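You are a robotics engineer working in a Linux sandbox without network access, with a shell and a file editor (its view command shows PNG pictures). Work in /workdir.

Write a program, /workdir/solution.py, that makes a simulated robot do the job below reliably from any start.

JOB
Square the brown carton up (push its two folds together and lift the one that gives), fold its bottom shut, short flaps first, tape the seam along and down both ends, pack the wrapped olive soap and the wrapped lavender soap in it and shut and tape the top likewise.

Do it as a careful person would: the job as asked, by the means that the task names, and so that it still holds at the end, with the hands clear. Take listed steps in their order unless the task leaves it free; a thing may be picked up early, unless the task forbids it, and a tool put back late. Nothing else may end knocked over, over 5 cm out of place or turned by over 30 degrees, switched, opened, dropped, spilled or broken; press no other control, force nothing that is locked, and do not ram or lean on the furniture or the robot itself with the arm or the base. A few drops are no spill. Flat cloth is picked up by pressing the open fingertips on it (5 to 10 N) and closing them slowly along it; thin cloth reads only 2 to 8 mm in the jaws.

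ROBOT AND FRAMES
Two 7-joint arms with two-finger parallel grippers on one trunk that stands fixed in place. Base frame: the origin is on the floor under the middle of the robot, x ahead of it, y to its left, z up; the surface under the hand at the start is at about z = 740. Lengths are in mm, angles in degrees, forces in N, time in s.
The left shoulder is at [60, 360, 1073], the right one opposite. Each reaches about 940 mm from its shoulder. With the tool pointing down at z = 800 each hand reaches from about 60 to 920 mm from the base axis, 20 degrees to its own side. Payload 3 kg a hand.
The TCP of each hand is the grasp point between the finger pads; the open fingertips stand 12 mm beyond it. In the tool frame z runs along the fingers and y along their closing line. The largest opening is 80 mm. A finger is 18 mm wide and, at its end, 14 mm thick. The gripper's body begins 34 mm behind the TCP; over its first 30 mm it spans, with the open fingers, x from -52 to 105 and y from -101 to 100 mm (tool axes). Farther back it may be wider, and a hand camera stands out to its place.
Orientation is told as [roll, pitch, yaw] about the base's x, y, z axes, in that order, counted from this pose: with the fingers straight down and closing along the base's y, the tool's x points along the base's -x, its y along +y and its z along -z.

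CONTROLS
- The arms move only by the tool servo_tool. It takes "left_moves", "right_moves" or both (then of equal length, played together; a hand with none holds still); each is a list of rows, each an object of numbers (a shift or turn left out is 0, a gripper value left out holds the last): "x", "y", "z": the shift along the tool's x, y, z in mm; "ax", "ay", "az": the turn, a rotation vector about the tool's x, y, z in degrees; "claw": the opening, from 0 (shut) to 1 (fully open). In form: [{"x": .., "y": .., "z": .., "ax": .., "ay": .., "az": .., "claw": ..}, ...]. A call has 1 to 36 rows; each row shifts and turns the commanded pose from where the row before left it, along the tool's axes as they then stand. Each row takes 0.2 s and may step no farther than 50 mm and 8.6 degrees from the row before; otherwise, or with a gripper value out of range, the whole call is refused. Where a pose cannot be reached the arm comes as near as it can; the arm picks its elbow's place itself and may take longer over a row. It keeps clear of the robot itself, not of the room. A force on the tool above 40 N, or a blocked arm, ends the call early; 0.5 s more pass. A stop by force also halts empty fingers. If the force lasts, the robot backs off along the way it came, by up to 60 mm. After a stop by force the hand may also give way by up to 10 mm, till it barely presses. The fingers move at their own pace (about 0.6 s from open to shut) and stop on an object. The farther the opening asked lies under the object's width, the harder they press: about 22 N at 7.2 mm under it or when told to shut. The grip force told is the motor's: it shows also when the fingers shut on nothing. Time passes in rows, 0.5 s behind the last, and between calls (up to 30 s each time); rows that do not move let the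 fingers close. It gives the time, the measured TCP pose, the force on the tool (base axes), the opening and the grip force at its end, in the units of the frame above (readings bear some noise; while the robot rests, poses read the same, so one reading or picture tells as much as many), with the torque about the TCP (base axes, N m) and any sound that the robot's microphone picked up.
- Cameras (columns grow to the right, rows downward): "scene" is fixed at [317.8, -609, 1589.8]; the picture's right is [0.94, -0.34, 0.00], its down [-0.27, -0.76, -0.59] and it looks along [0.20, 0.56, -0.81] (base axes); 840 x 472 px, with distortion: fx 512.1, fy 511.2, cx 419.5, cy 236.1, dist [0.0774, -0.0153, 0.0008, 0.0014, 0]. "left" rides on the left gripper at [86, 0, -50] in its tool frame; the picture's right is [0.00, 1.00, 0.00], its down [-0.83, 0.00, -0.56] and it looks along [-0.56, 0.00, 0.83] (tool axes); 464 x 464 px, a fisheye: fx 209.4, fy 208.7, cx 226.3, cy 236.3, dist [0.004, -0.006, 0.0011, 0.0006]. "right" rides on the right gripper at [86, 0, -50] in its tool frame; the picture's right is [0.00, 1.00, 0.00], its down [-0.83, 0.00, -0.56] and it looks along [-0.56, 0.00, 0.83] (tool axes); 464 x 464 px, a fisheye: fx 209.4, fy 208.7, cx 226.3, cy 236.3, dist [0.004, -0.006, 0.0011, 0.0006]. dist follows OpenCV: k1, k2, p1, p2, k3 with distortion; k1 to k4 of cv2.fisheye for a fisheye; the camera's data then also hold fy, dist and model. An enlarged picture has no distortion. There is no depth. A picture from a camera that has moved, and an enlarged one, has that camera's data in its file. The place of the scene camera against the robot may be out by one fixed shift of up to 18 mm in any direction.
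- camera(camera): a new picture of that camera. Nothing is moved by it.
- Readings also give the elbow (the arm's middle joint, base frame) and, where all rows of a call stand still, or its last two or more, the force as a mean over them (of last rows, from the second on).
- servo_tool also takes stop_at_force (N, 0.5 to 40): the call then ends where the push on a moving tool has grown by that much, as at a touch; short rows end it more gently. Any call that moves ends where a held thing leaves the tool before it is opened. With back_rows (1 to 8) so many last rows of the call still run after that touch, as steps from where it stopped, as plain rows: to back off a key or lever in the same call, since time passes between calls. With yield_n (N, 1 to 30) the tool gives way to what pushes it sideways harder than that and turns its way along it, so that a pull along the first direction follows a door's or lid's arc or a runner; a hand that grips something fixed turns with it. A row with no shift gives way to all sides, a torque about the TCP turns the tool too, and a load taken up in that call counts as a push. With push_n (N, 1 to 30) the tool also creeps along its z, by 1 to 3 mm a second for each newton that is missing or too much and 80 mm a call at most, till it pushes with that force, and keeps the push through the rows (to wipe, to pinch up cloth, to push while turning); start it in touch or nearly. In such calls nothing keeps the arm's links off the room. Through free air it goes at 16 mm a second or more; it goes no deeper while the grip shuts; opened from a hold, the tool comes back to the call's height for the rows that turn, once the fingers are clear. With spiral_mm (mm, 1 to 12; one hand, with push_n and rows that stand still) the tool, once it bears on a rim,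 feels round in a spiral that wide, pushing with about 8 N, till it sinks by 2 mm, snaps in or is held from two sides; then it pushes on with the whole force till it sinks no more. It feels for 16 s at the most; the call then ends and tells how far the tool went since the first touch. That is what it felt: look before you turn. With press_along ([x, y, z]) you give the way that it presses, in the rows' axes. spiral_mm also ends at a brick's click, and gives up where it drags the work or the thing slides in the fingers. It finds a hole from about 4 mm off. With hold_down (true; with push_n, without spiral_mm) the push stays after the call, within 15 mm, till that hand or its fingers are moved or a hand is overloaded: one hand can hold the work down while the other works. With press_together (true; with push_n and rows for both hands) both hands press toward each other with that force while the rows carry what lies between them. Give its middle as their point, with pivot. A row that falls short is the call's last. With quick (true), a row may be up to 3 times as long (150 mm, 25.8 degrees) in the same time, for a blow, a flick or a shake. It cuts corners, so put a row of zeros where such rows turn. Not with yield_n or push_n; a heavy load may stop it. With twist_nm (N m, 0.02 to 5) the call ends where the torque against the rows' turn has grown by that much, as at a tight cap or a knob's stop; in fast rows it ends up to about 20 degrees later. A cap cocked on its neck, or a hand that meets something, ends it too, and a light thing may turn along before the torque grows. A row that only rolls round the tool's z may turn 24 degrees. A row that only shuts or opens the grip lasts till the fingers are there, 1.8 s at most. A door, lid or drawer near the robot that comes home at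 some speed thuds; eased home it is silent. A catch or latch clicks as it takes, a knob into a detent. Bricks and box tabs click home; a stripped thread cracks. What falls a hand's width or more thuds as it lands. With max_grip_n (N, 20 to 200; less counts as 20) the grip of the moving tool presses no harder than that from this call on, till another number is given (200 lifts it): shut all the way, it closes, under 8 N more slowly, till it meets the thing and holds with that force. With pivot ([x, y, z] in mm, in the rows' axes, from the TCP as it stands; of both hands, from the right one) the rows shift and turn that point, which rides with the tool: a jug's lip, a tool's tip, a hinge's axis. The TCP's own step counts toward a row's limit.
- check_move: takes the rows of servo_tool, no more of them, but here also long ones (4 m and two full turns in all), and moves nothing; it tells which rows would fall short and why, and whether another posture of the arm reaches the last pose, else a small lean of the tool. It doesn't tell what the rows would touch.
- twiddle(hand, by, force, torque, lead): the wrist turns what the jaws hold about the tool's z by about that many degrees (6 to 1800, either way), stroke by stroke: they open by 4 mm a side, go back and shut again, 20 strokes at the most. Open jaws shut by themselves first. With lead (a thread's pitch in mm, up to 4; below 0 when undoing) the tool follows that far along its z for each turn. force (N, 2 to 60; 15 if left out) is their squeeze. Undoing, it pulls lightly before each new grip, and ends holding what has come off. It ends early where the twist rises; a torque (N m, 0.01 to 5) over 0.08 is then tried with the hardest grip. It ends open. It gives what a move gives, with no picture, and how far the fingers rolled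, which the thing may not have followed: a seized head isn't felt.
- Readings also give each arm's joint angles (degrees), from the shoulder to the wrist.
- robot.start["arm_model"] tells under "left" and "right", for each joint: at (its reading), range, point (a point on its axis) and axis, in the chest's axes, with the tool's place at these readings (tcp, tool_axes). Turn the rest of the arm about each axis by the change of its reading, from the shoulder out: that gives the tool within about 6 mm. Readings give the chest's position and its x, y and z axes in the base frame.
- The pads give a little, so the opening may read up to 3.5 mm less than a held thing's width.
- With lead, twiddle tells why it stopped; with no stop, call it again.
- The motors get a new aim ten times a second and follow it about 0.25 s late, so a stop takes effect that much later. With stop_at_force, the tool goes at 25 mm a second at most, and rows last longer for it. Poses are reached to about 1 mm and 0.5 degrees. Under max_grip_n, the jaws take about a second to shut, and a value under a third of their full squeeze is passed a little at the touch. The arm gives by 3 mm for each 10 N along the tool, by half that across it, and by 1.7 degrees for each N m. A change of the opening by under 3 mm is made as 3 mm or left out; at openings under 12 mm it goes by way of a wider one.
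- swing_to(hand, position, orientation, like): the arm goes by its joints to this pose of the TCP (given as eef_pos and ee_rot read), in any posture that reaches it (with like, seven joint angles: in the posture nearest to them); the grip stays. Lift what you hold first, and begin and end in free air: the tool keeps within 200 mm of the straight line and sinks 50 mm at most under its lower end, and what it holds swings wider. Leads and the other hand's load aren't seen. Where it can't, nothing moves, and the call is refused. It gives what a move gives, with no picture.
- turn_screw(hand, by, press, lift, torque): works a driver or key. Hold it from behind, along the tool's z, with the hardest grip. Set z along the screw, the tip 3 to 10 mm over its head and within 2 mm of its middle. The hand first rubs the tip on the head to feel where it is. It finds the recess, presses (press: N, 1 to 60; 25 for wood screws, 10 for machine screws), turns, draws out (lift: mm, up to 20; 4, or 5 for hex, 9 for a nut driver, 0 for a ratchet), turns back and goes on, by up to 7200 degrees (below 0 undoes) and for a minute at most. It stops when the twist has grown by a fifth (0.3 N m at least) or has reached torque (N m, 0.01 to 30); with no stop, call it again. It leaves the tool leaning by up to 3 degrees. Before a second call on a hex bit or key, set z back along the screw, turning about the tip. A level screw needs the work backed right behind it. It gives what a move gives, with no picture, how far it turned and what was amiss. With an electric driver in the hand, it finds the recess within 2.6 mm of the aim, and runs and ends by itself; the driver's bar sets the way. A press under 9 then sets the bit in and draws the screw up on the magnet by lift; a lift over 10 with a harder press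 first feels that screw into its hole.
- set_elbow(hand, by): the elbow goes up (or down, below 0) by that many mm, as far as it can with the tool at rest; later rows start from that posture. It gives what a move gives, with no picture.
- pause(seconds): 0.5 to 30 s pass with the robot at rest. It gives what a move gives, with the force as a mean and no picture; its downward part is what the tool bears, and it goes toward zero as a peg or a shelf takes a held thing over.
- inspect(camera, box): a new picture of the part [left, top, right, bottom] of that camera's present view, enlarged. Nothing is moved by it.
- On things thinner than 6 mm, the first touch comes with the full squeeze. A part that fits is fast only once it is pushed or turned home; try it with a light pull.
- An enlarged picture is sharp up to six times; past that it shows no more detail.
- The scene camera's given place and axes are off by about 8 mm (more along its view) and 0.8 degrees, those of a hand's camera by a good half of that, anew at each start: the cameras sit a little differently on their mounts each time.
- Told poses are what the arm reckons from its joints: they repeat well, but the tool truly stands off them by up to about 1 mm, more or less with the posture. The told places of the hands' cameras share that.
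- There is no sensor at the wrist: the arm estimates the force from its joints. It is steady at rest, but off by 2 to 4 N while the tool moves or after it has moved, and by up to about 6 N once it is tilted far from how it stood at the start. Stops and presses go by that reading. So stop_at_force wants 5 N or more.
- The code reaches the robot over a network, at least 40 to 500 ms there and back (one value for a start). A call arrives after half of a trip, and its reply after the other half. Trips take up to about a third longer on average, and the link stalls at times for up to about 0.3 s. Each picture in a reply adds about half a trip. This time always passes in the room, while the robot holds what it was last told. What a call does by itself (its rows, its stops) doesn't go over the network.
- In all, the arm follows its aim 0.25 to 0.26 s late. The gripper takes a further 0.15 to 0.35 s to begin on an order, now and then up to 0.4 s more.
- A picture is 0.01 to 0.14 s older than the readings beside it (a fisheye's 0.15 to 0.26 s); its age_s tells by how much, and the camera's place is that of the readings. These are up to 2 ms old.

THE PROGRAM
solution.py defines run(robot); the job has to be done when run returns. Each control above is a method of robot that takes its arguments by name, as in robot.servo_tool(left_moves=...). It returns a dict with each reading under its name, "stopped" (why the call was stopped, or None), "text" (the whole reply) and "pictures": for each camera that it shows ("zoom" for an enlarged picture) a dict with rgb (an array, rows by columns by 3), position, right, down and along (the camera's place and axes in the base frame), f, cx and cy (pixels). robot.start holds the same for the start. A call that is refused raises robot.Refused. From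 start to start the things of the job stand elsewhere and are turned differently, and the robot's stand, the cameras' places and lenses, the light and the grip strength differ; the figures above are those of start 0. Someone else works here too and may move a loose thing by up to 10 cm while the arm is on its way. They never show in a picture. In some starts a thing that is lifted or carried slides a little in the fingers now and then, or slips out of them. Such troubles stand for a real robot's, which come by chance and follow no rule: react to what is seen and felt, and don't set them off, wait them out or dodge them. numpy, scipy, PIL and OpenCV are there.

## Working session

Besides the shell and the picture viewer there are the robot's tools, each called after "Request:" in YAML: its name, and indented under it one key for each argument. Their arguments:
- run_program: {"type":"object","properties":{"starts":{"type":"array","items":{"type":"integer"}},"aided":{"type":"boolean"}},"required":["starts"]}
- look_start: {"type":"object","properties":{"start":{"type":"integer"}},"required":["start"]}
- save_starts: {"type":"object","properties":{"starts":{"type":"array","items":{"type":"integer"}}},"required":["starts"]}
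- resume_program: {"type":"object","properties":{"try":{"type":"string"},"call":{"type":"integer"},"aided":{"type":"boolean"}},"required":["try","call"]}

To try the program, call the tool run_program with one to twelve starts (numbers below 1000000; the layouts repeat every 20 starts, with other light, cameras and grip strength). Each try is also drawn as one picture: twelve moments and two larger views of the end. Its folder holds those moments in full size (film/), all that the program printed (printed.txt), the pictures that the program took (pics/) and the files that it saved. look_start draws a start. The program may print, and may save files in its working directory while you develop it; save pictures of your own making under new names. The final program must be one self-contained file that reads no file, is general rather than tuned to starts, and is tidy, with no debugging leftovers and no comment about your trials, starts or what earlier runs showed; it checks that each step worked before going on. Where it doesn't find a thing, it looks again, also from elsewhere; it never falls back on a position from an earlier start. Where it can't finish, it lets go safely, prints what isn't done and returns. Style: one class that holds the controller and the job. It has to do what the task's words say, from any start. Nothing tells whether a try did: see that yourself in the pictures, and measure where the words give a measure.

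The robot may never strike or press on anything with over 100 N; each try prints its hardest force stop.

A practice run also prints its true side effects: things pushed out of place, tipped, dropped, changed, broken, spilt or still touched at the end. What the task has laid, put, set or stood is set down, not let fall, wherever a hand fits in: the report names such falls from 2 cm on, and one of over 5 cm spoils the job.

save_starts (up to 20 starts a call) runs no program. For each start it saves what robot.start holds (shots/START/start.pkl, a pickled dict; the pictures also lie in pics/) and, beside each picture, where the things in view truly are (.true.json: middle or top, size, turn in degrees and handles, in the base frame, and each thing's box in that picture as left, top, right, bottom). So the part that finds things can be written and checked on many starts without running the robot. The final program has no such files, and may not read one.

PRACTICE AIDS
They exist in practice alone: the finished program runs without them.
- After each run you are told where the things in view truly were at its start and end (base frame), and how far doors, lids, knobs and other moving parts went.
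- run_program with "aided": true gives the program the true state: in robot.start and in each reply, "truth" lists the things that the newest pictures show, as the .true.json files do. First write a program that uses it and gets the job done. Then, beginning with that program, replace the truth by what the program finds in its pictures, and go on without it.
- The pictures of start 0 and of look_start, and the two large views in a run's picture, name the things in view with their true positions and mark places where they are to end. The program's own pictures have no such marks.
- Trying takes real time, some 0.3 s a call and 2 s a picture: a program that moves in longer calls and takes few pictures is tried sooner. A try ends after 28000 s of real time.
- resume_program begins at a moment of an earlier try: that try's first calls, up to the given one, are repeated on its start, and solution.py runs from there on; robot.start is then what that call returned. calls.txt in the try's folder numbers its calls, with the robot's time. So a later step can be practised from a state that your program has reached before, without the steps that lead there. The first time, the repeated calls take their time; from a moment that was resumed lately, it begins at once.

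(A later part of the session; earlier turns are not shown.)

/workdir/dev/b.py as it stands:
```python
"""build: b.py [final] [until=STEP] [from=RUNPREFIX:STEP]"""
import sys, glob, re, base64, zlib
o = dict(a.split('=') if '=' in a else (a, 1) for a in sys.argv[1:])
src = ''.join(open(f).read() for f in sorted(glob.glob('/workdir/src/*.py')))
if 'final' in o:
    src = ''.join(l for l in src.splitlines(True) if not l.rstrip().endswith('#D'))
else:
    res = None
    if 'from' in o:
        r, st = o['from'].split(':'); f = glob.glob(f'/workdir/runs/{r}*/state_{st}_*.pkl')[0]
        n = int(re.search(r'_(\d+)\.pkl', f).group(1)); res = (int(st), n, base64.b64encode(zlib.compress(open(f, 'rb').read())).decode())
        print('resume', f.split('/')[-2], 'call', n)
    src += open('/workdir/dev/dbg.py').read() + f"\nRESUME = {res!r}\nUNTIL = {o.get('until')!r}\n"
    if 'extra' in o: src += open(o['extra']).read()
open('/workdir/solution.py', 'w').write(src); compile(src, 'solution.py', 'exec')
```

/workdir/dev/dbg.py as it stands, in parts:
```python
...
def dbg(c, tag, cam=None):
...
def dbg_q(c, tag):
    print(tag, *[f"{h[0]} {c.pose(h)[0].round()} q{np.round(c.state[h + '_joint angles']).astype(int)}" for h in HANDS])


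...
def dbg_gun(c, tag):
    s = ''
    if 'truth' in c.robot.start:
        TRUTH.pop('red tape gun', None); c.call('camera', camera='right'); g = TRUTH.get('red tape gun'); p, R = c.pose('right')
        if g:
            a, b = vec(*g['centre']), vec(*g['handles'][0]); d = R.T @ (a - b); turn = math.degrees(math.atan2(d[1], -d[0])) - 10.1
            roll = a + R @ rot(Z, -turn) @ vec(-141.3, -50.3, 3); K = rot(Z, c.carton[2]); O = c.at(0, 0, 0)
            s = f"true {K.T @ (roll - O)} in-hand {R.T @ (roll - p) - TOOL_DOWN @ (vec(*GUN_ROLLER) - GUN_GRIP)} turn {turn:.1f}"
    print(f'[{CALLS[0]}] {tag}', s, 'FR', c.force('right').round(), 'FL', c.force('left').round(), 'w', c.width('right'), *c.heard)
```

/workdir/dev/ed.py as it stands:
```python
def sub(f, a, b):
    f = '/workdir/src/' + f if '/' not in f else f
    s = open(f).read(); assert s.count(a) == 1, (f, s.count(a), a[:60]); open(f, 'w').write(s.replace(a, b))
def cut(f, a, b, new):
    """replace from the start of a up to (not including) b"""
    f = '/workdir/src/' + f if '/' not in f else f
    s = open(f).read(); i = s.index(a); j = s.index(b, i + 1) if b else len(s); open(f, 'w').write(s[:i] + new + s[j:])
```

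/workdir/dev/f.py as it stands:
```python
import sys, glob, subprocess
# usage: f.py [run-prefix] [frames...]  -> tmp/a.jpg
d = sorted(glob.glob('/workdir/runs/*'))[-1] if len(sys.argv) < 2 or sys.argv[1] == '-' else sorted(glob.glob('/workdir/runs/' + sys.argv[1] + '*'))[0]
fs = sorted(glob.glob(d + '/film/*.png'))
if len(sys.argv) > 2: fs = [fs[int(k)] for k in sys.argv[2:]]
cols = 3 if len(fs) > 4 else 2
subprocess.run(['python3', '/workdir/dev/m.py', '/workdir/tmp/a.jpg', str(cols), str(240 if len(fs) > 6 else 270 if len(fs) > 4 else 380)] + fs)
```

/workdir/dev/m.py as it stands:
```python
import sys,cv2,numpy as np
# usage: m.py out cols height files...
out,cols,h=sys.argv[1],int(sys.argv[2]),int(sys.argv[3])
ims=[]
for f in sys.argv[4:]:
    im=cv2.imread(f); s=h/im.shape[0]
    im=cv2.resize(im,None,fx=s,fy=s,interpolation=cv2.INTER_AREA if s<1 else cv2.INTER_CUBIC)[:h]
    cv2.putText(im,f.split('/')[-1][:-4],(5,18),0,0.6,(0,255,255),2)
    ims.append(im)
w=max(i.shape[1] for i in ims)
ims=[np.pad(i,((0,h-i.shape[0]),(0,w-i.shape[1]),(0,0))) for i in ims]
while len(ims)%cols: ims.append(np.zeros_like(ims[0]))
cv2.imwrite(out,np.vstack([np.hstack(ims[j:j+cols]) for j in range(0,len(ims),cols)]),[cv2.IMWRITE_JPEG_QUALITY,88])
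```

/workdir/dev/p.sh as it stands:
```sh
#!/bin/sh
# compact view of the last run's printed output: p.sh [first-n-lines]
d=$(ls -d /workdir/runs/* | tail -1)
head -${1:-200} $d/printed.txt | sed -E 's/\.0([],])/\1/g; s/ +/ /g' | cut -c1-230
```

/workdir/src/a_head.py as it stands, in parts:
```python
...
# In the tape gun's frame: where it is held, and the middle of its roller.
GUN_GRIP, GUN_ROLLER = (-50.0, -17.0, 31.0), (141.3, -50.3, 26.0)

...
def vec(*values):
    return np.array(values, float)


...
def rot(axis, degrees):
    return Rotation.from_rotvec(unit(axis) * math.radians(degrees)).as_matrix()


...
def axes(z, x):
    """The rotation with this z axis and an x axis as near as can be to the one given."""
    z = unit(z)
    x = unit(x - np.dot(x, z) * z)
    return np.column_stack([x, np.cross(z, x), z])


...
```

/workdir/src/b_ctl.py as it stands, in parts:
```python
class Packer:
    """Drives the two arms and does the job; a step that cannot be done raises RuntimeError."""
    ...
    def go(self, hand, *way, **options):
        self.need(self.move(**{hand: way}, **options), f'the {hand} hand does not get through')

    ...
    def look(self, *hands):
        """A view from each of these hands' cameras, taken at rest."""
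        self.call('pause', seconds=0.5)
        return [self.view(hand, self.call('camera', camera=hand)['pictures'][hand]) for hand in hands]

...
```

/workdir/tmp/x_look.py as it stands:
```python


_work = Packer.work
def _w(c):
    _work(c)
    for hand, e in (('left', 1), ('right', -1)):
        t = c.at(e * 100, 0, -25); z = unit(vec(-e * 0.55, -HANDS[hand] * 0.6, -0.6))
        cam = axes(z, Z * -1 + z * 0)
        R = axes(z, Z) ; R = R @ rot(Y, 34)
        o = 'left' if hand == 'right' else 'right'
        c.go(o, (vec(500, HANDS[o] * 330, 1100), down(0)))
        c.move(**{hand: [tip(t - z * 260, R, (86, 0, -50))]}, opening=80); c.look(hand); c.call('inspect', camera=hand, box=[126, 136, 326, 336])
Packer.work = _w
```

Request:
resume_program:
  try: "039_start0"
  call: 130
  aided: true

```text
start 0: the program ran to its end; ended at 396 s after 60 calls; force stops 0; side effects: parcel back bottom is still touched; parcel front bottom is still touched; picture: runs/040_start0/film.png
truly, at the start (base frame, mm): brown carton middle [425.0, -111.0, 742.0], turned -85.0 degrees; wrapped olive soap middle [424.0, 80.0, 760.0], turned 91.0 degrees; brown carton inside top [381.0, -115.0, 818.0], turned -85.0 degrees; wrapped lavender soap middle [569.0, 51.0, 760.0], turned -17.0 degrees; brown carton back top flap middle [528.0, -252.0, 751.0], turned to 0.0 degrees (shut 90.0, open 0.0); brown carton right top flap middle [527.0, -287.0, 744.0], turned to -0.0 degrees (shut 90.0, open 0.0); brown carton back wall middle [439.0, -260.0, 751.0], turned to 178.0 degrees (shut 90.0, open 0.0); brown carton right wall middle [442.0, -295.0, 744.0], turned to 2.0 degrees (shut 90.0, open 0.0); brown carton front top flap middle [514.0, -102.0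, 742.0], turned to 0.0 degrees (shut 90.0, open 0.0); brown carton left top flap middle [507.0, -68.0, 748.0], turned to 0.0 degrees (shut 90.0, open 0.0); brown carton back bottom flap middle [351.0, -268.0, 751.0], turned to 0.0 degrees (shut 90.0, open 0.0); brown carton left wall middle [422.0, -76.0, 748.0], turned to 2.0 degrees (shut 90.0, open 0.0); brown carton right bottom flap middle [358.0, -303.0, 744.0], turned to -0.0 degrees (shut 90.0, open 0.0); brown carton front bottom flap middle [337.0, -119.0, 742.0], turned to 0.0 degrees (shut 90.0, open 0.0); brown carton left bottom flap middle [338.0, -83.0, 748.0], turned to 0.0 degrees (shut 90.0, open 0.0); leaflet middle [916.0, -199.0, 873.0], turned -92.0 degrees
truly, at the end (base frame, mm): brown carton middle [546.0, 15.0, 866.0], turned 2.0 degrees; wrapped olive soap middle [712.0, 406.0, 760.0], turned 0.0 degrees; brown carton inside top [544.0, 92.0, 911.0], turned 2.0 degrees; wrapped lavender soap middle [785.0, 273.0, 760.0], turned 91.0 degrees; brown carton left bottom flap middle [474.0, 88.0, 913.0], turned to 89.9 degrees (shut 90.0, open 0.0); brown carton left wall middle [435.0, 88.0, 866.0], turned to 87.4 degrees (shut 90.0, open 0.0); brown carton front bottom flap middle [545.0, 53.0, 921.0], turned to 84.8 degrees (shut 90.0, open 0.0); brown carton back bottom flap middle [549.0, 131.0, 920.0], turned to 85.3 degrees (shut 90.0, open 0.0); brown carton back wall middle [548.0, 169.0, 866.0], turned to 92.6 degrees (shut 90.0, open 0.0); red tape gun middle [543.0, -585.0, 769.0], turned 11.0 degrees; brown carton left top flap middle [435.0, 88.0, 781.0], turned to 0.0 degrees (shut 90.0, open 0.0); brown carton right bottom flap middle [621.0, 96.0, 912.0], turned to 92.2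 degrees (shut 90.0, open 0.0); brown carton front top flap middle [546.0, 16.0, 778.0], turned to 1.1 degrees (shut 90.0, open 0.0); brown carton back top flap middle [548.0, 169.0, 778.0], turned to -0.1 degrees (shut 90.0, open 0.0); brown carton right wall middle [659.0, 95.0, 866.0], turned to 87.4 degrees (shut 90.0, open 0.0); brown carton right top flap middle [659.0, 95.0, 782.0], turned to 0.0 degrees (shut 90.0, open 0.0)
truly, parts that move: brown carton back top flap turns from 90 (shut) to 0 (open) degrees: 0 at the start, -0.3 to 0.6 on the way, -0.1 at the end; brown carton right top flap turns from 90 (shut) to 0 (open) degrees: -0 at the start, -0 to -0 on the way, 0 at the end; brown carton back wall turns from 90 (shut) to 0 (open) degrees: 178 at the start, 92.6 to 178 on the way, 92.6 at the end; brown carton right wall turns from 90 (shut) to 0 (open) degrees: 2 at the start, 2 to 87.4 on the way, 87.4 at the end; brown carton front top flap turns from 90 (shut) to 0 (open) degrees: 0 at the start, 0 to 1.3 on the way, 1.1 at the end; brown carton left top flap turns from 90 (shut) to 0 (open) degrees: 0 at the start, 0 to 0 on the way, 0 at the end; brown carton back bottom flap turns from 90 (shut) to 0 (open) degrees: 0 at the start, 0 to 90.3 on the way, 85.3 at the end; brown carton left wall turns from 90 (shut) to 0 (open) degrees: 2 at the start, 2 to 87.4 on the way, 87.4 at the end
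touch False
[279] -50 31 20 shut centre [-47.8  17.6   2.8] pitch 0.1 F [-1.  -0.3 -1.1] T [-240. -280.   10.] w 22.1 22.2
[280] lifted centre [-45.8  16.7  15.8] pitch 15.7 F [ 0.2 -0.5 -6.4] T [-160.  220.   40.] w 22.1 22.1
[286] later centre [-45.4  16.8  16.1] pitch 15.8 F [ 0.3 -0.7 -6.4] T [-130.  210.   70.] w 22.1 22.2
   STOP 132 stopped in row 12 (right hand): the force on the tool changed by as much as was asked; the commanded
[ 539. -586.   11.]
touch False
[303] -50 25 5 shut centre [-51.   17.1  -4.2] pitch -0.1 F [-0.1 -0.4 -0.2] T [ 30. -90. 340.] w 22.1 22.2
[307] lifted centre [-50.2  16.7  12.4] pitch 18.0 F [ 0.8  0.  -5.8] T [-190.  190.   10.] w 22.1 21.9
[312] later centre [-50.4  16.8  12.6] pitch 18.0 F [ 0.9 -0.1 -5.7] T [-190.  120.   50.] w 22.1 21.7
   STOP 144 stopped in row 13 (right hand): the force on the tool changed by as much as was asked; the commanded
[ 542. -585.   11.]
touch False
[329] -38 25 5 shut centre [-38.7  17.   -4.3] pitch 0.2 F [-0.5 -0.4 -0.9] T [-190.  -20.  120.] w 22.1 22.5
[333] lifted centre [-38.7  16.9  -3.8] pitch 0.5 F [-1.2  0.2 -5.9] T [-100.    0.  -40.] w 22.1 21.9
[338] later centre [-37.7  17.2  -4. ] pitch 0.6 F [-1.2  0.2 -5.9] T [-100.    0.  -40.] w 22.1 22.2
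[ 542. -585.   11.]
touch False
[355] -38 31 20 shut centre [-38.1  17.6   2.3] pitch 0.1 F [ 1.2 -0.9 -0.2] T [-10. 160.  50.] w 22.1 21.9
[357] lifted centre [-37.6  17.3   2.2] pitch -0.4 F [ 0.2  0.5 -4.9] T [-240.  260.   70.] w 22.1 22.2
[362] later centre [-38.1  17.3   2.9] pitch 0.5 F [ 0.   0.7 -5.2] T [-320.  230.    0.] w 22.1 21.4
[ 542. -585.   11.]
touch False
[379] -38 20 20 shut centre [-38.9  17.3  -9.5] pitch 0.1 F [ 0.3  1.6 -1. ] T [100.  80. 260.] w 22.1 22.0
[382] lifted centre [-40.2  16.5  -8. ] pitch 1.1 F [-1.7 -0.3 -6.1] T [-170.  110.   60.] w 22.1 21.6
[387] later centre [-39.   17.7  -7.9] pitch 2.2 F [-0.8 -0.3 -4.6] T [-200.  120.   50.] w 22.1 22.3
[ 543. -585.   11.]
```

```bash
cd /workdir; sh dev/p.sh
```

```text
touch False
[279] -50 31 20 shut centre [-47.8 17.6 2.8] pitch 0.1 F [-1. -0.3 -1.1] T [-240. -280. 10.] w 22.1 22.2
[280] lifted centre [-45.8 16.7 15.8] pitch 15.7 F [ 0.2 -0.5 -6.4] T [-160. 220. 40.] w 22.1 22.1
[286] later centre [-45.4 16.8 16.1] pitch 15.8 F [ 0.3 -0.7 -6.4] T [-130. 210. 70.] w 22.1 22.2
 STOP 132 stopped in row 12 (right hand): the force on the tool changed by as much as was asked; the commanded
[ 539. -586. 11.]
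touch False
[303] -50 25 5 shut centre [-51. 17.1 -4.2] pitch -0.1 F [-0.1 -0.4 -0.2] T [ 30. -90. 340.] w 22.1 22.2
[307] lifted centre [-50.2 16.7 12.4] pitch 18.0 F [ 0.8 0. -5.8] T [-190. 190. 10.] w 22.1 21.9
[312] later centre [-50.4 16.8 12.6] pitch 18.0 F [ 0.9 -0.1 -5.7] T [-190. 120. 50.] w 22.1 21.7
 STOP 144 stopped in row 13 (right hand): the force on the tool changed by as much as was asked; the commanded
[ 542. -585. 11.]
touch False
[329] -38 25 5 shut centre [-38.7 17. -4.3] pitch 0.2 F [-0.5 -0.4 -0.9] T [-190. -20. 120.] w 22.1 22.5
[333] lifted centre [-38.7 16.9 -3.8] pitch 0.5 F [-1.2 0.2 -5.9] T [-100. 0. -40.] w 22.1 21.9
[338] later centre [-37.7 17.2 -4. ] pitch 0.6 F [-1.2 0.2 -5.9] T [-100. 0. -40.] w 22.1 22.2
[ 542. -585. 11.]
touch False
[355] -38 31 20 shut centre [-38.1 17.6 2.3] pitch 0.1 F [ 1.2 -0.9 -0.2] T [-10. 160. 50.] w 22.1 21.9
[357] lifted centre [-37.6 17.3 2.2] pitch -0.4 F [ 0.2 0.5 -4.9] T [-240. 260. 70.] w 22.1 22.2
[362] later centre [-38.1 17.3 2.9] pitch 0.5 F [ 0. 0.7 -5.2] T [-320. 230. 0.] w 22.1 21.4
[ 542. -585. 11.]
touch False
[379] -38 20 20 shut centre [-38.9 17.3 -9.5] pitch 0.1 F [ 0.3 1.6 -1. ] T [100. 80. 260.] w 22.1 22.0
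[382] lifted centre [-40.2 16.5 -8. ] pitch 1.1 F [-1.7 -0.3 -6.1] T [-170. 110. 60.] w 22.1 21.6
[387] later centre [-39. 17.7 -7.9] pitch 2.2 F [-0.8 -0.3 -4.6] T [-200. 120. 50.] w 22.1 22.3
[ 543. -585. 11.]
```

```bash
cd /workdir; ls runs/040_start0/pics | head -50; python3 - <<'EOF'
import cv2, numpy as np, glob
a=cv2.imread('runs/039_start0/pics/163_right.png')[40:310,130:320]
fs=sorted(glob.glob('runs/040_start0/pics/*right.png'))
b=cv2.imread(fs[-6])[130:400,130:320]; c=cv2.imread(fs[-1])[60:330,130:320]
cv2.imwrite('tmp/a.jpg', cv2.resize(np.hstack([a,b,c]),None,fx=2.6,fy=2.6,interpolation=cv2.INTER_CUBIC))
EOF
```

```text
165_right.json
165_right.png
169_right.json
169_right.png
171_right.json
171_right.png
174_right.json
174_right.png
178_right.json
178_right.png
183_right.json
183_right.png
185_right.json
185_right.png
187_right.json
187_right.png
192_right.json
192_right.png
196_right.json
196_right.png
198_right.json
198_right.png
201_right.json
201_right.png
205_right.json
205_right.png
209_right.json
209_right.png
212_right.json
212_right.png
214_right.json
214_right.png
218_right.json
218_right.png
223_right.json
223_right.png
225_right.json
225_right.png
227_right.json
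227_right.png
231_right.json
231_right.png
```

View /workdir/tmp/a.jpg

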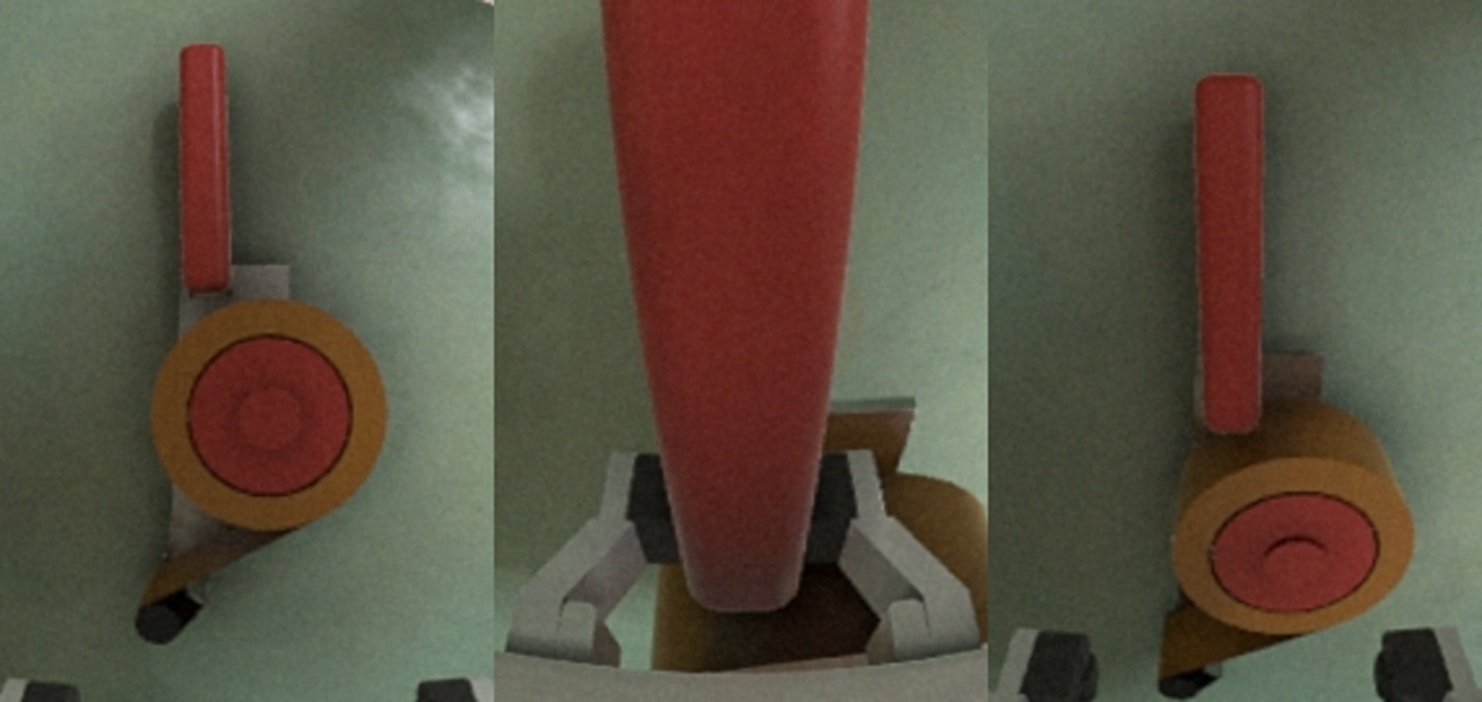

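```bash
cd /workdir; python3 - <<'EOF'
exec(open('dev/ed.py').read())
sub('a_head.py', '(-50.0, -17.0, 31.0), (141.3', '(-36.0, -17.0, 29.0), (141.3')
sub('/workdir/dev/dbg.py', "turn {turn:.1f}\"", "turn {turn:.1f} pitch {math.degrees(math.atan2(d[2], -d[0])):.1f}\"")
EOF
python3 dev/b.py from=038:9 extra=tmp/x_look.py
```

```text
resume 038_start0 call 123
```

Request:
resume_program:
  try: "038_start0"
  call: 123
  aided: true

```text
start 0: the program crashed; ended at 504 s after 114 calls; force stops 0; side effects: none; picture: runs/041_start0/film.png
truly, at the start (base frame, mm): brown carton middle [425.0, -111.0, 742.0], turned -85.0 degrees; wrapped olive soap middle [424.0, 80.0, 760.0], turned 91.0 degrees; brown carton inside top [381.0, -115.0, 818.0], turned -85.0 degrees; wrapped lavender soap middle [569.0, 51.0, 760.0], turned -17.0 degrees; brown carton back top flap middle [528.0, -252.0, 751.0], turned to 0.0 degrees (shut 90.0, open 0.0); brown carton right top flap middle [527.0, -287.0, 744.0], turned to -0.0 degrees (shut 90.0, open 0.0); brown carton back wall middle [439.0, -260.0, 751.0], turned to 178.0 degrees (shut 90.0, open 0.0); brown carton right wall middle [442.0, -295.0, 744.0], turned to 2.0 degrees (shut 90.0, open 0.0); brown carton front top flap middle [514.0, -102.0, 742.0], turned to 0.0 degrees (shut 90.0, open 0.0); brown carton left top flap middle [507.0, -68.0, 748.0], turned to 0.0 degrees (shut 90.0, open 0.0); brown carton back bottom flap middle [351.0, -268.0, 751.0], turned to 0.0 degrees (shut 90.0, open 0.0); brown carton left wall middle [422.0, -76.0, 748.0], turned to 2.0 degrees (shut 90.0, open 0.0); brown carton right bottom flap middle [358.0, -303.0, 744.0], turned to -0.0 degrees (shut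 90.0, open 0.0); brown carton front bottom flap middle [337.0, -119.0, 742.0], turned to 0.0 degrees (shut 90.0, open 0.0); brown carton left bottom flap middle [338.0, -83.0, 748.0], turned to 0.0 degrees (shut 90.0, open 0.0); leaflet middle [916.0, -199.0, 873.0], turned -92.0 degrees
truly, at the end (base frame, mm): brown carton middle [553.0, 14.0, 792.0], turned -179.0 degrees; wrapped olive soap middle [550.0, 94.0, 764.0], turned 91.0 degrees; wrapped lavender soap middle [785.0, 273.0, 760.0], turned 91.0 degrees; brown carton left top flap middle [661.0, 93.0, 877.0], turned to -1.2 degrees (shut 90.0, open 0.0); brown carton left wall middle [660.0, 93.0, 792.0], turned to 87.4 degrees (shut 90.0, open 0.0); brown carton back top flap middle [543.0, 193.0, 871.0], turned to -42.0 degrees (shut 90.0, open 0.0); brown carton back wall middle [543.0, 168.0, 792.0], turned to 92.6 degrees (shut 90.0, open 0.0); brown carton front top flap middle [553.0, -10.0, 872.0], turned to -39.7 degrees (shut 90.0, open 0.0); brown carton back bottom flap middle [544.0, 129.0, 742.0], turned to 90.0 degrees (shut 90.0, open 0.0); brown carton right bottom flap middle [475.0, 91.0, 746.0], turned to 89.9 degrees (shut 90.0, open 0.0); brown carton right top flap middle [436.0, 88.0, 877.0], turned to 0.0 degrees (shut 90.0, open 0.0); brown carton right wall middle [436.0, 89.0, 792.0], turned to 87.4 degrees (shut 90.0, open 0.0); red tape gun middle [543.0, -585.0, 769.0], turned 9.0 degrees; leaflet middle [916.0, -199.0, 873.0], turned -92.0 degrees
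truly, parts that move: brown carton back top flap turns from 90 (shut) to 0 (open) degrees: 0 at the start, -84.6 to 0.4 on the way, -42 at the end; brown carton right top flap turns from 90 (shut) to 0 (open) degrees: -0 at the start, -0 to -0 on the way, 0 at the end; brown carton back wall turns from 90 (shut) to 0 (open) degrees: 178 at the start, 92.6 to 178 on the way, 92.6 at the end; brown carton right wall turns from 90 (shut) to 0 (open) degrees: 2 at the start, 2 to 87.4 on the way, 87.4 at the end; brown carton front top flap turns from 90 (shut) to 0 (open) degrees: 0 at the start, -80.4 to 1 on the way, -39.7 at the end; brown carton left top flap turns from 90 (shut) to 0 (open) degrees: 0 at the start, -4 to 0 on the way, -1.2 at the end; brown carton back bottom flap turns from 90 (shut) to 0 (open) degrees: 0 at the start, 0 to 90.3 on the way, 90 at the end; brown carton left wall turns from 90 (shut) to 0 (open) degrees: 2 at the start, 2 to 87.4 on the way, 87.4 at the end
up to 16 N
   >> 222 hardest press of base, trunk or arm so far: 46 N
   >> 223 the left forearm leant on something, up to 5 N
   >> 223 hardest press of base, trunk or arm so far: 46 N
   >> 224 hardest press of base, trunk or arm so far: 46 N
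   >> 225 hardest press of base, trunk or arm so far: 46 N
lavender [784.8 271.7 -89.5  40. ] [785. 273.  91.]
   >> 227 hardest press of base, trunk or arm so far: 46 N
   >> 228 the left forearm leant on something, up to 46 N
   >> 228 hardest press of base, trunk or arm so far: 46 N
   STOP 228 stopped in row 5 (left hand): the arm was blocked (forearm on something outside); the commanded pose
   >> 229 the left forearm leant on something, up to 11 N
   >> 229 hardest press of base, trunk or arm so far: 46 N
   >> 230 the left forearm leant on something, up to 6 N
   >> 230 hardest press of base, trunk or arm so far: 46 N
   >> 231 hardest press of base, trunk or arm so far: 46 N
   >> 232 hardest press of base, trunk or arm so far: 46 N
lavender [784.9 270.7 -89.8  40. ] [785. 273.  91.]
   >> 234 hardest press of base, trunk or arm so far: 46 N
   >> 235 the left forearm leant on something, up to 56 N
   >> 235 hardest press of base, trunk or arm so far: 55 N
   STOP 235 stopped in row 6 (left hand): the arm was blocked (forearm on something outside); the commanded pose
   >> 236 the left forearm leant on something, up to 6 N
   >> 236 hardest press of base, trunk or arm so far: 55 N
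   >> 237 the left forearm leant on something, up to 6 N
   >> 237 hardest press of base, trunk or arm so far: 55 N
Traceback (most recent call last):
  File "solution.py", line 988, in run
    Packer(robot).work()
    ~~~~~~~~~~~~~~~~~~^^
  File "solution.py", line 1105, in _w
    _work(c)
    ~~~~~^^^
  File "solution.py", line 983, in work
    step()
    ~~~~^^
  File "solution.py", line 974, in pack_soaps
    self.pack_soap(name, TABLE + 3 + layer * SOAP[2])
    ~~~~~~~~~~~~~~^^^^^^^^^^^^^^^^^^^^^^^^^^^^^^^^^^^
  File "solution.py", line 955, in pack_soap
    point, rotation = self.pick_soap(name, tilt=30)
                      ~~~~~~~~~~~~~~^^^^^^^^^^^^^^^
  File "solution.py", line 597, in pick_soap
    raise RuntimeError(f'the {name} soap cannot be picked up')
RuntimeError: the lavender soap cannot be picked up
```

```bash
cd /workdir; sh dev/p.sh; python3 dev/f.py -
```

```text
[126|265s] held C [545, 16, 866] y2.0 t90 Wnan b:90,92,90,90 t:0,0,1,0 FL [-2. 0. 12.] FR [ 2. -0. -3.]
gun [ 540.8 -585.2 10. ] [ 539. -586. 10.]
q l [461. 88. 931.] q[-59 -8 95 142 9 34 30] r [ 738. 96. 1168.] q[16 40 10 72 92 68 66]
[138] far wall true [126. -1.5 -68.8] in-hand [-1.2 10.4 -0.5] turn 3.4 pitch -0.3 FR [ 4. 0. -6.] FL [-2. -1. 11.] w 22.8
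 STOP 140 stopped in row 7 (right hand): the force on the tool changed by as much as was asked; the commanded 
[141] touch -0.2 true [105.6 -0.1 13.1] in-hand [-0.4 -0.7 -0.2] turn -0.1 pitch 0.3 FR [ 0. 1. -3.] FL [ 1. -1. 2.] w 22.1 rip
[143] mid true [21.4 1.2 13.5] in-hand [ 0.2 1.5 -0. ] turn 0.4 pitch 0.4 FR [0. 0. 2.] FL [ 0. -0. 1.] w 22.1 rip
[147] end true [-94. 0.3 13.5] in-hand [-0.2 2.7 -0.4] turn 0.7 pitch 0.0 FR [0. 0. 7.] FL [ 0. 0. -1.] w 22.1 rip
[151] leant true [-95.9 0.2 15.3] in-hand [-0.3 3. 0.3] turn 1.0 pitch 0.4 FR [-2. 0. -2.] FL [1. 2. 6.] w 22.1 rip
q l [615. 94. 931.] q[-16 27 45 114 -30 45 47] r [ 309. 84. 1045.] q[ 20 -9 27 154 132 69 -34]
[153] near wall true [-125.2 0.2 -65.5] in-hand [ 1.2 -6. 0.8] turn -2.0 pitch -0.2 FR [-2. 0. -9.] FL [3. 1. 5.] w 22.6 rip
 >> 154 heard: snap
[155] cut true [-128. -1. -63.1] in-hand [ 1.2 -8.3 -0.2] turn -2.7 pitch -0.1 FR [-7. 0. -6.] FL [4. 1. 5.] w 22.8 snap rip
[167] standing [547.5 91.2 3. 86.5 2.9] 0.96 err [ 1. -0.3 1. ] W87 b:90,92,90,90 t:0,0,1,0
== 10 tape call 167
[170|373s] pinched FL [-2. 13. -1.] FR [ -1. -11. -1.]
[171|380s] turned C [557, 15, 923] y-177.0 t90 Wnan b:90,90,90,90 t:0,0,1,0 FL [ 0. 12. -2.] FR [ -2. -11. -4.]
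[173|387s] down C [556, 15, 792] y-177.0 t90 Wnan b:90,90,90,90 t:0,0,1,0 FL [-2. 14. 7.] FR [ 0. -8. 4.]
[180] standing [548.3 92.2 3.2 -3. -2.2] 0.96 err [-0.2 1.2 0.2] W87 b:90,90,90,90 t:0,0,1,0
== 11 turn_over call 180
[183|408s] spread FL [-3. -3. 6.] FR [-0. -0. 6.]
[188] standing [548.1 90.7 0.9 -40.3 -2.4] 0.96 err [ 0.1 -0.3 -0.1] W87 b:90,90,90,90 t:0,0,-40,-42
== 12 spread_long_flaps call 188
olive [ 710.5 404.5 -180.2 40. ] [712. 406. 0.]
 STOP 200 stopped in row 26 (left hand): the force on the tool changed by as much as was asked; the commanded 
[200|446s] set 743.6 C [553, 14, 792] y-179.0 t90 W87 b:90,90,90,90 t:0,0,-40,-42 FL [ 2. -0. -2.] FR [-0. 1. -1.]
[208] standing [548.4 90.6 0.9 -40.4 -2.4] 0.89 err [ 0.4 -0.4 -0.1] W87 b:90,90,90,90 t:0,0,-40,-42
{'name': 'wrapped olive soap', 'centre': [550, 94, 764], 'size': [120, 52, 40], 'yaw': 91, 'tilt': 0, 'foot_top_z': [743, 784]}
lavender [784.8 270.8 -89.8 40. ] [785. 273. 91.]
 >> 214 the left forearm leant on something, up to 46 N
 >> 214 hardest press of base, trunk or arm so far: 45 N
 STOP 214 stopped in row 6 (left hand): the arm was blocked (forearm on something outside); the commanded pose
 >> 215 the left forearm leant on something, up to 9 N
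 >> 215 hardest press of base, trunk or arm so far: 45 N
 >> 216 the left forearm leant on something, up to 5 N
 >> 216 hardest press of base, trunk or arm so far: 45 N
 >> 217 hardest press of base, trunk or arm so far: 45 N
 >> 218 hardest press of base, trunk or arm so far: 45 N
lavender [784.9 270.4 -89.4 40. ] [785. 273. 91.]
 >> 220 hardest press of base, trunk or arm so far: 45 N
 >> 221 the left forearm leant on something, up to 46 N
 >> 221 hardest press of base, trunk or arm so far: 46 N
 STOP 221 stopped in row 6 (left hand): the arm was blocked (forearm on something outside); the commanded pose
 >> 222 the left forearm leant on something, up to 16 N
 >> 222 hardest press of base, trunk or arm so far: 46 N
 >> 223 the left forearm leant on something, up to 5 N
 >> 223 hardest press of base, trunk or arm so far: 46 N
 >> 224 hardest press of base, trunk or arm so far: 46 N
 >> 225 hardest press of base, trunk or arm so far: 46 N
lavender [784.8 271.7 -89.5 40. ] [785. 273. 91.]
 >> 227 hardest press of base, trunk or arm so far: 46 N
 >> 228 the left forearm leant on something, up to 46 N
 >> 228 hardest press of base, trunk or arm so far: 46 N
 STOP 228 stopped in row 5 (left hand): the arm was blocked (forearm on something outside); the commanded pose
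 >> 229 the left forearm leant on something, up to 11 N
 >> 229 hardest press of base, trunk or arm so far: 46 N
 >> 230 the left forearm leant on something, up to 6 N
 >> 230 hardest press of base, trunk or arm so far: 46 N
 >> 231 hardest press of base, trunk or arm so far: 46 N
 >> 232 hardest press of base, trunk or arm so far: 46 N
lavender [784.9 270.7 -89.8 40. ] [785. 273. 91.]
 >> 234 hardest press of base, trunk or arm so far: 46 N
 >> 235 the left forearm leant on something, up to 56 N
 >> 235 hardest press of base, trunk or arm so far: 55 N
 STOP 235 stopped in row 6 (left hand): the arm was blocked (forearm on something outside); the commanded pose
 >> 236 the left forearm leant on something, up to 6 N
 >> 236 hardest press of base, trunk or arm so far: 55 N
 >> 237 the left forearm leant on something, up to 6 N
 >> 237 hardest press of base, trunk or arm so far: 55 N
Traceback (most recent call last):
 File "solution.py", line 988, in run
 Packer(robot).work()
 ~~~~~~~~~~~~~~~~~~^^
 File "solution.py", line 1105, in _w
 _work(c)
 ~~~~~^^^
 File "solution.py", line 983, in work
 step()
 ~~~~^^
 File "solution.py", line 974, in pack_soaps
 self.pack_soap(name, TABLE + 3 + layer * SOAP[2])
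 ~~~~~~~~~~~~~~^^^^^^^^^^^^^^^^^^^^^^^^^^^^^^^^^^^
 File "solution.py", line 955, in pack_soap
 point, rotation = self.pick_soap(name, tilt=30)
 ~~~~~~~~~~~~~~^^^^^^^^^^^^^^^
 File "solution.py", line 597, in pick_soap
 raise RuntimeError(f'the {name} soap cannot be picked up')
RuntimeError: the lavender soap cannot be picked up
```

View /workdir/tmp/a.jpg

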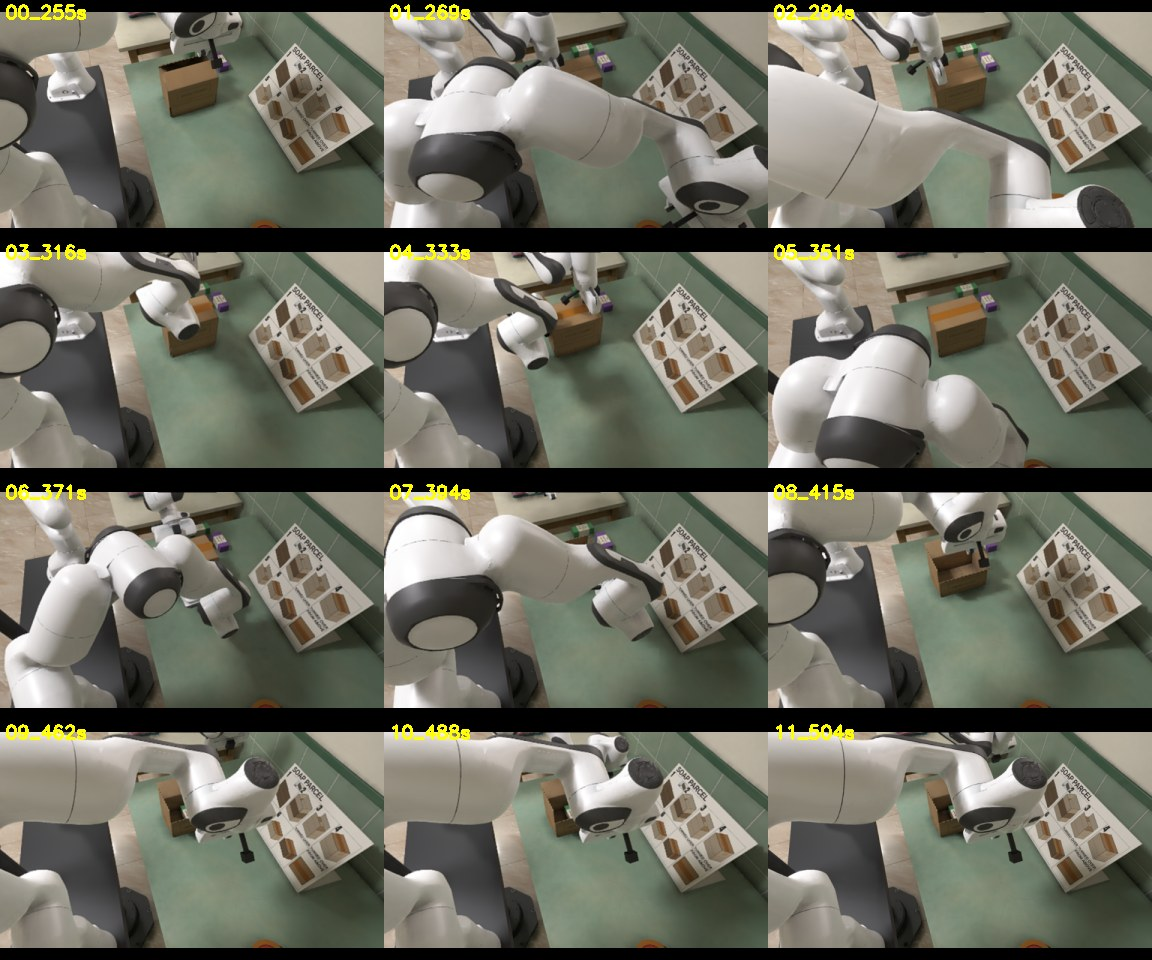

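```bash
cd /workdir; cat dev/kin2.py; ls runs/041_start0 runs/041_start0/film
```

```text
import pickle, numpy as np
_s = pickle.load(open('/workdir/shots/0/start.pkl', 'rb'))
def rotm(ax, ang):
    K = np.array([[0, -ax[2], ax[1]], [ax[2], 0, -ax[0]], [-ax[1], ax[0], 0]])
    return np.eye(3) + np.sin(ang)[:, None, None] * K + (1 - np.cos(ang))[:, None, None] * (K @ K)
class Arm:
    """batched FK / IK"""
    def __init__(s, hand, start=_s):
        m = start['arm_model'][hand]; s.at = np.array(m['at']); s.rng = np.array(m['range'])
        c = np.array(start['chest position'])
        s.pt = np.array(m['point']) + c; s.ax = np.array(m['axis']); s.tcp = np.array(m['tcp']) + c; s.R = np.array(m['tool_axes']).T
        s.ax /= np.linalg.norm(s.ax, axis=1, keepdims=True)
    def fk(s, q):
        n = len(q); R = np.tile(np.eye(3), (n, 1, 1)); t = np.zeros((n, 3)); P = []; Ax = []
        for i in range(7):
            J = rotm(s.ax[i], np.radians(q[:, i] - s.at[i]))
            P.append(R @ s.pt[i] + t); Ax.append(R @ s.ax[i])
            t = t + np.einsum('nij,nj->ni', R, s.pt[i] - J @ s.pt[i]); R = R @ J
        return R @ s.tcp + t, R @ s.R, np.stack(P, 1), np.stack(Ax, 1)
    def err(s, q, p, R):
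        x, Q, P, Ax = s.fk(q); D = R @ Q.transpose(0, 2, 1)
        v = np.stack([D[:, 2, 1] - D[:, 1, 2], D[:, 0, 2] - D[:, 2, 0], D[:, 1, 0] - D[:, 0, 1]], 1) / 2
        sn = np.linalg.norm(v, axis=1, keepdims=True) + 1e-12; an = np.arctan2(sn, (np.trace(D, axis1=1, axis2=2)[:, None] - 1) / 2)
        return np.concatenate([(p - x) / 300, v / sn * an], 1), np.concatenate([np.cross(Ax, x[:, None] - P) / 300, Ax], 2).transpose(0, 2, 1), P
    def ik(s, p, R, q0, it=30, pull=0.15):
        q = np.array(q0, float)
        for k in range(it):
            e, J, P = s.err(q, p, R)
            Ji = J.transpose(0, 2, 1) @ np.linalg.inv(J @ J.transpose(0, 2, 1) + 1e-4 * np.eye(6))
            g = (np.exp(-(q - s.rng[:, 0]) / 12) - np.exp(-(s.rng[:, 1] - q) / 12)) * pull * (k < it - 4)
            dq = np.einsum('nij,nj->ni', Ji, e - np.einsum('nij,nj->ni', J, g)) + g
            dq *= np.minimum(1, 0.25 / (np.abs(dq).max(1, keepdims=True) + 1e-9))
            q = np.clip(q + np.degrees(dq), s.rng[:, 0], s.rng[:, 1])
        e, J, P = s.err(q, p, R)
        return q, np.linalg.norm(e, axis=1) * 300, P
    def margin(s, q): return np.minimum(q - s.rng[:, 0], s.rng[:, 1] - q)
runs/041_start0:
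calls.txt
film
film.png
pics
printed.txt
solution.py
state_10_167.pkl
state_11_180.pkl
state_12_188.pkl

runs/041_start0/film:
00_255s.png
01_269s.png
02_284s.png
03_316s.png
04_333s.png
05_351s.png
06_371s.png
07_394s.png
08_415s.png
09_462s.png
10_488s.png
11_504s.png
```

```bash
cd /workdir; cat > tmp/x.py <<'EOF'


def _w(c):
    dbg_q(c, 'q'); print(c.state['left_elbow'], c.state['left_ee_rot'])
    c.go('right', (vec(450, -250, 1100), axes(vec(0.6, 1, -0.1), Z) @ rot(Y, 34)))
    c.look('right')
Packer.work = _w
EOF
python3 dev/b.py extra=tmp/x.py; python3 -c "
import cv2
a=cv2.imread('runs/041_start0/film.png'); print(a.shape); h=a.shape[0]; cv2.imwrite('tmp/b.jpg', a[int(h*0.6):])"
```

```text
(1000, 1280, 3)
```

Request:
resume_program:
  try: "041_start0"
  call: 214
  aided: true

```text
start 0: the program crashed; ended at 474 s after 1 calls; force stops 0; side effects: parcel left top is still touched; picture: runs/042_start0/film.png
truly, at the start (base frame, mm): brown carton middle [425.0, -111.0, 742.0], turned -85.0 degrees; wrapped olive soap middle [424.0, 80.0, 760.0], turned 91.0 degrees; brown carton inside top [381.0, -115.0, 818.0], turned -85.0 degrees; wrapped lavender soap middle [569.0, 51.0, 760.0], turned -17.0 degrees; brown carton back top flap middle [528.0, -252.0, 751.0], turned to 0.0 degrees (shut 90.0, open 0.0); brown carton right top flap middle [527.0, -287.0, 744.0], turned to -0.0 degrees (shut 90.0, open 0.0); brown carton back wall middle [439.0, -260.0, 751.0], turned to 178.0 degrees (shut 90.0, open 0.0); brown carton right wall middle [442.0, -295.0, 744.0], turned to 2.0 degrees (shut 90.0, open 0.0); brown carton front top flap middle [514.0, -102.0, 742.0], turned to 0.0 degrees (shut 90.0, open 0.0); brown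 carton left top flap middle [507.0, -68.0, 748.0], turned to 0.0 degrees (shut 90.0, open 0.0); brown carton back bottom flap middle [351.0, -268.0, 751.0], turned to 0.0 degrees (shut 90.0, open 0.0); brown carton left wall middle [422.0, -76.0, 748.0], turned to 2.0 degrees (shut 90.0, open 0.0); brown carton right bottom flap middle [358.0, -303.0, 744.0], turned to -0.0 degrees (shut 90.0, open 0.0); brown carton front bottom flap middle [337.0, -119.0, 742.0], turned to 0.0 degrees (shut 90.0, open 0.0); brown carton left bottom flap middle [338.0, -83.0, 748.0], turned to 0.0 degrees (shut 90.0, open 0.0); leaflet middle [916.0, -199.0, 873.0], turned -92.0 degrees
truly, at the end (base frame, mm): brown carton middle [541.0, 10.0, 792.0], turned -178.0 degrees; wrapped olive soap middle [690.0, 357.0, 760.0], turned 12.0 degrees; wrapped lavender soap middle [785.0, 273.0, 760.0], turned 91.0 degrees; brown carton left wall middle [647.0, 91.0, 792.0], turned to 87.4 degrees (shut 90.0, open 0.0); brown carton left top flap middle [645.0, 91.0, 877.0], turned to 2.3 degrees (shut 90.0, open 0.0); brown carton front top flap middle [542.0, -14.0, 872.0], turned to -39.6 degrees (shut 90.0, open 0.0); brown carton left bottom flap middle [609.0, 88.0, 746.0], turned to 89.9 degrees (shut 90.0, open 0.0); brown carton back wall middle [529.0, 164.0, 792.0], turned to 92.6 degrees (shut 90.0, open 0.0); brown carton back top flap middle [528.0, 189.0, 871.0], turned to -41.9 degrees (shut 90.0, open 0.0); brown carton back bottom flap middle [530.0, 125.0, 742.0], turned to 90.0 degrees (shut 90.0, open 0.0); brown carton right top flap middle [423.0, 82.0, 877.0], turned to 0.0 degrees (shut 90.0, open 0.0); leaflet middle [916.0, -199.0, 873.0], turned -92.0 degrees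; brown carton front bottom flap middle [540.0, 49.0, 742.0], turned to 90.2 degrees (shut 90.0, open 0.0)
truly, parts that move: brown carton back top flap turns from 90 (shut) to 0 (open) degrees: 0 at the start, -84.6 to 0.4 on the way, -41.9 at the end; brown carton right top flap turns from 90 (shut) to 0 (open) degrees: -0 at the start, -0 to -0 on the way, 0 at the end; brown carton back wall turns from 90 (shut) to 0 (open) degrees: 178 at the start, 92.6 to 178 on the way, 92.6 at the end; brown carton right wall turns from 90 (shut) to 0 (open) degrees: 2 at the start, 2 to 2 on the way, 2 at the end; brown carton front top flap turns from 90 (shut) to 0 (open) degrees: 0 at the start, -80.4 to 1 on the way, -39.6 at the end; brown carton left top flap turns from 90 (shut) to 0 (open) degrees: 0 at the start, 0 to 11.8 on the way, 2.3 at the end; brown carton back bottom flap turns from 90 (shut) to 0 (open) degrees: 0 at the start, 0 to 90.3 on the way, 90 at the end; brown carton left wall turns from 90 (shut) to 0 (open) degrees: 2 at the start, 2 to 87.4 on the way, 87.4 at the end
q l [918. 212. 801.] q[  10   78    4   39  -31   39 -129] r [ 548. -270. 1063.] q[  8  -9  -2 131  18  57 -93]
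[380.1, 298.1, 1056.1] [-0.1, 30.9, -159.1]
   >> 1 right hand out of reach, approached as far as the arm can: row 16 (row 16: joint 2, 5 at its end (1 is at the shoulder); short by 3.0 mm and 5.0 degrees)
   >> 1 the left forearm leant on something, up to 7 N
Traceback (most recent call last):
  File "solution.py", line 988, in run
    Packer(robot).work()
    ~~~~~~~~~~~~~~~~~~^^
  File "solution.py", line 1105, in _w
    c.go('right', (vec(450, -250, 1100), axes(vec(0.6, 1, -0.1), Z) @ rot(Y, 34)))
    ~~~~^^^^^^^^^^^^^^^^^^^^^^^^^^^^^^^^^^^^^^^^^^^^^^^^^^^^^^^^^^^^^^^^^^^^^^^^^^
  File "solution.py", line 292, in go
    self.need(self.move(**{hand: way}, **options), f'the {hand} hand does not get through')
    ~~~~~~~~~^^^^^^^^^^^^^^^^^^^^^^^^^^^^^^^^^^^^^^^^^^^^^^^^^^^^^^^^^^^^^^^^^^^^^^^^^^^^^^
  File "solution.py", line 313, in need
    raise RuntimeError(trouble)
RuntimeError: the right hand does not get through
```

```bash
cd /workdir; d=$(ls -d runs/* | tail -1); cp $(ls $d/pics/*right.png | tail -1) tmp/c.png
```

```text
ls: cannot access 'runs/042_start0/pics/*right.png': No such file or directory
cp: missing destination file operand after 'tmp/c.png'
Try 'cp --help' for more information.
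```

View /workdir/tmp/c.png

```text
The path /workdir/tmp/c.png does not exist. Please provide a valid path.
```

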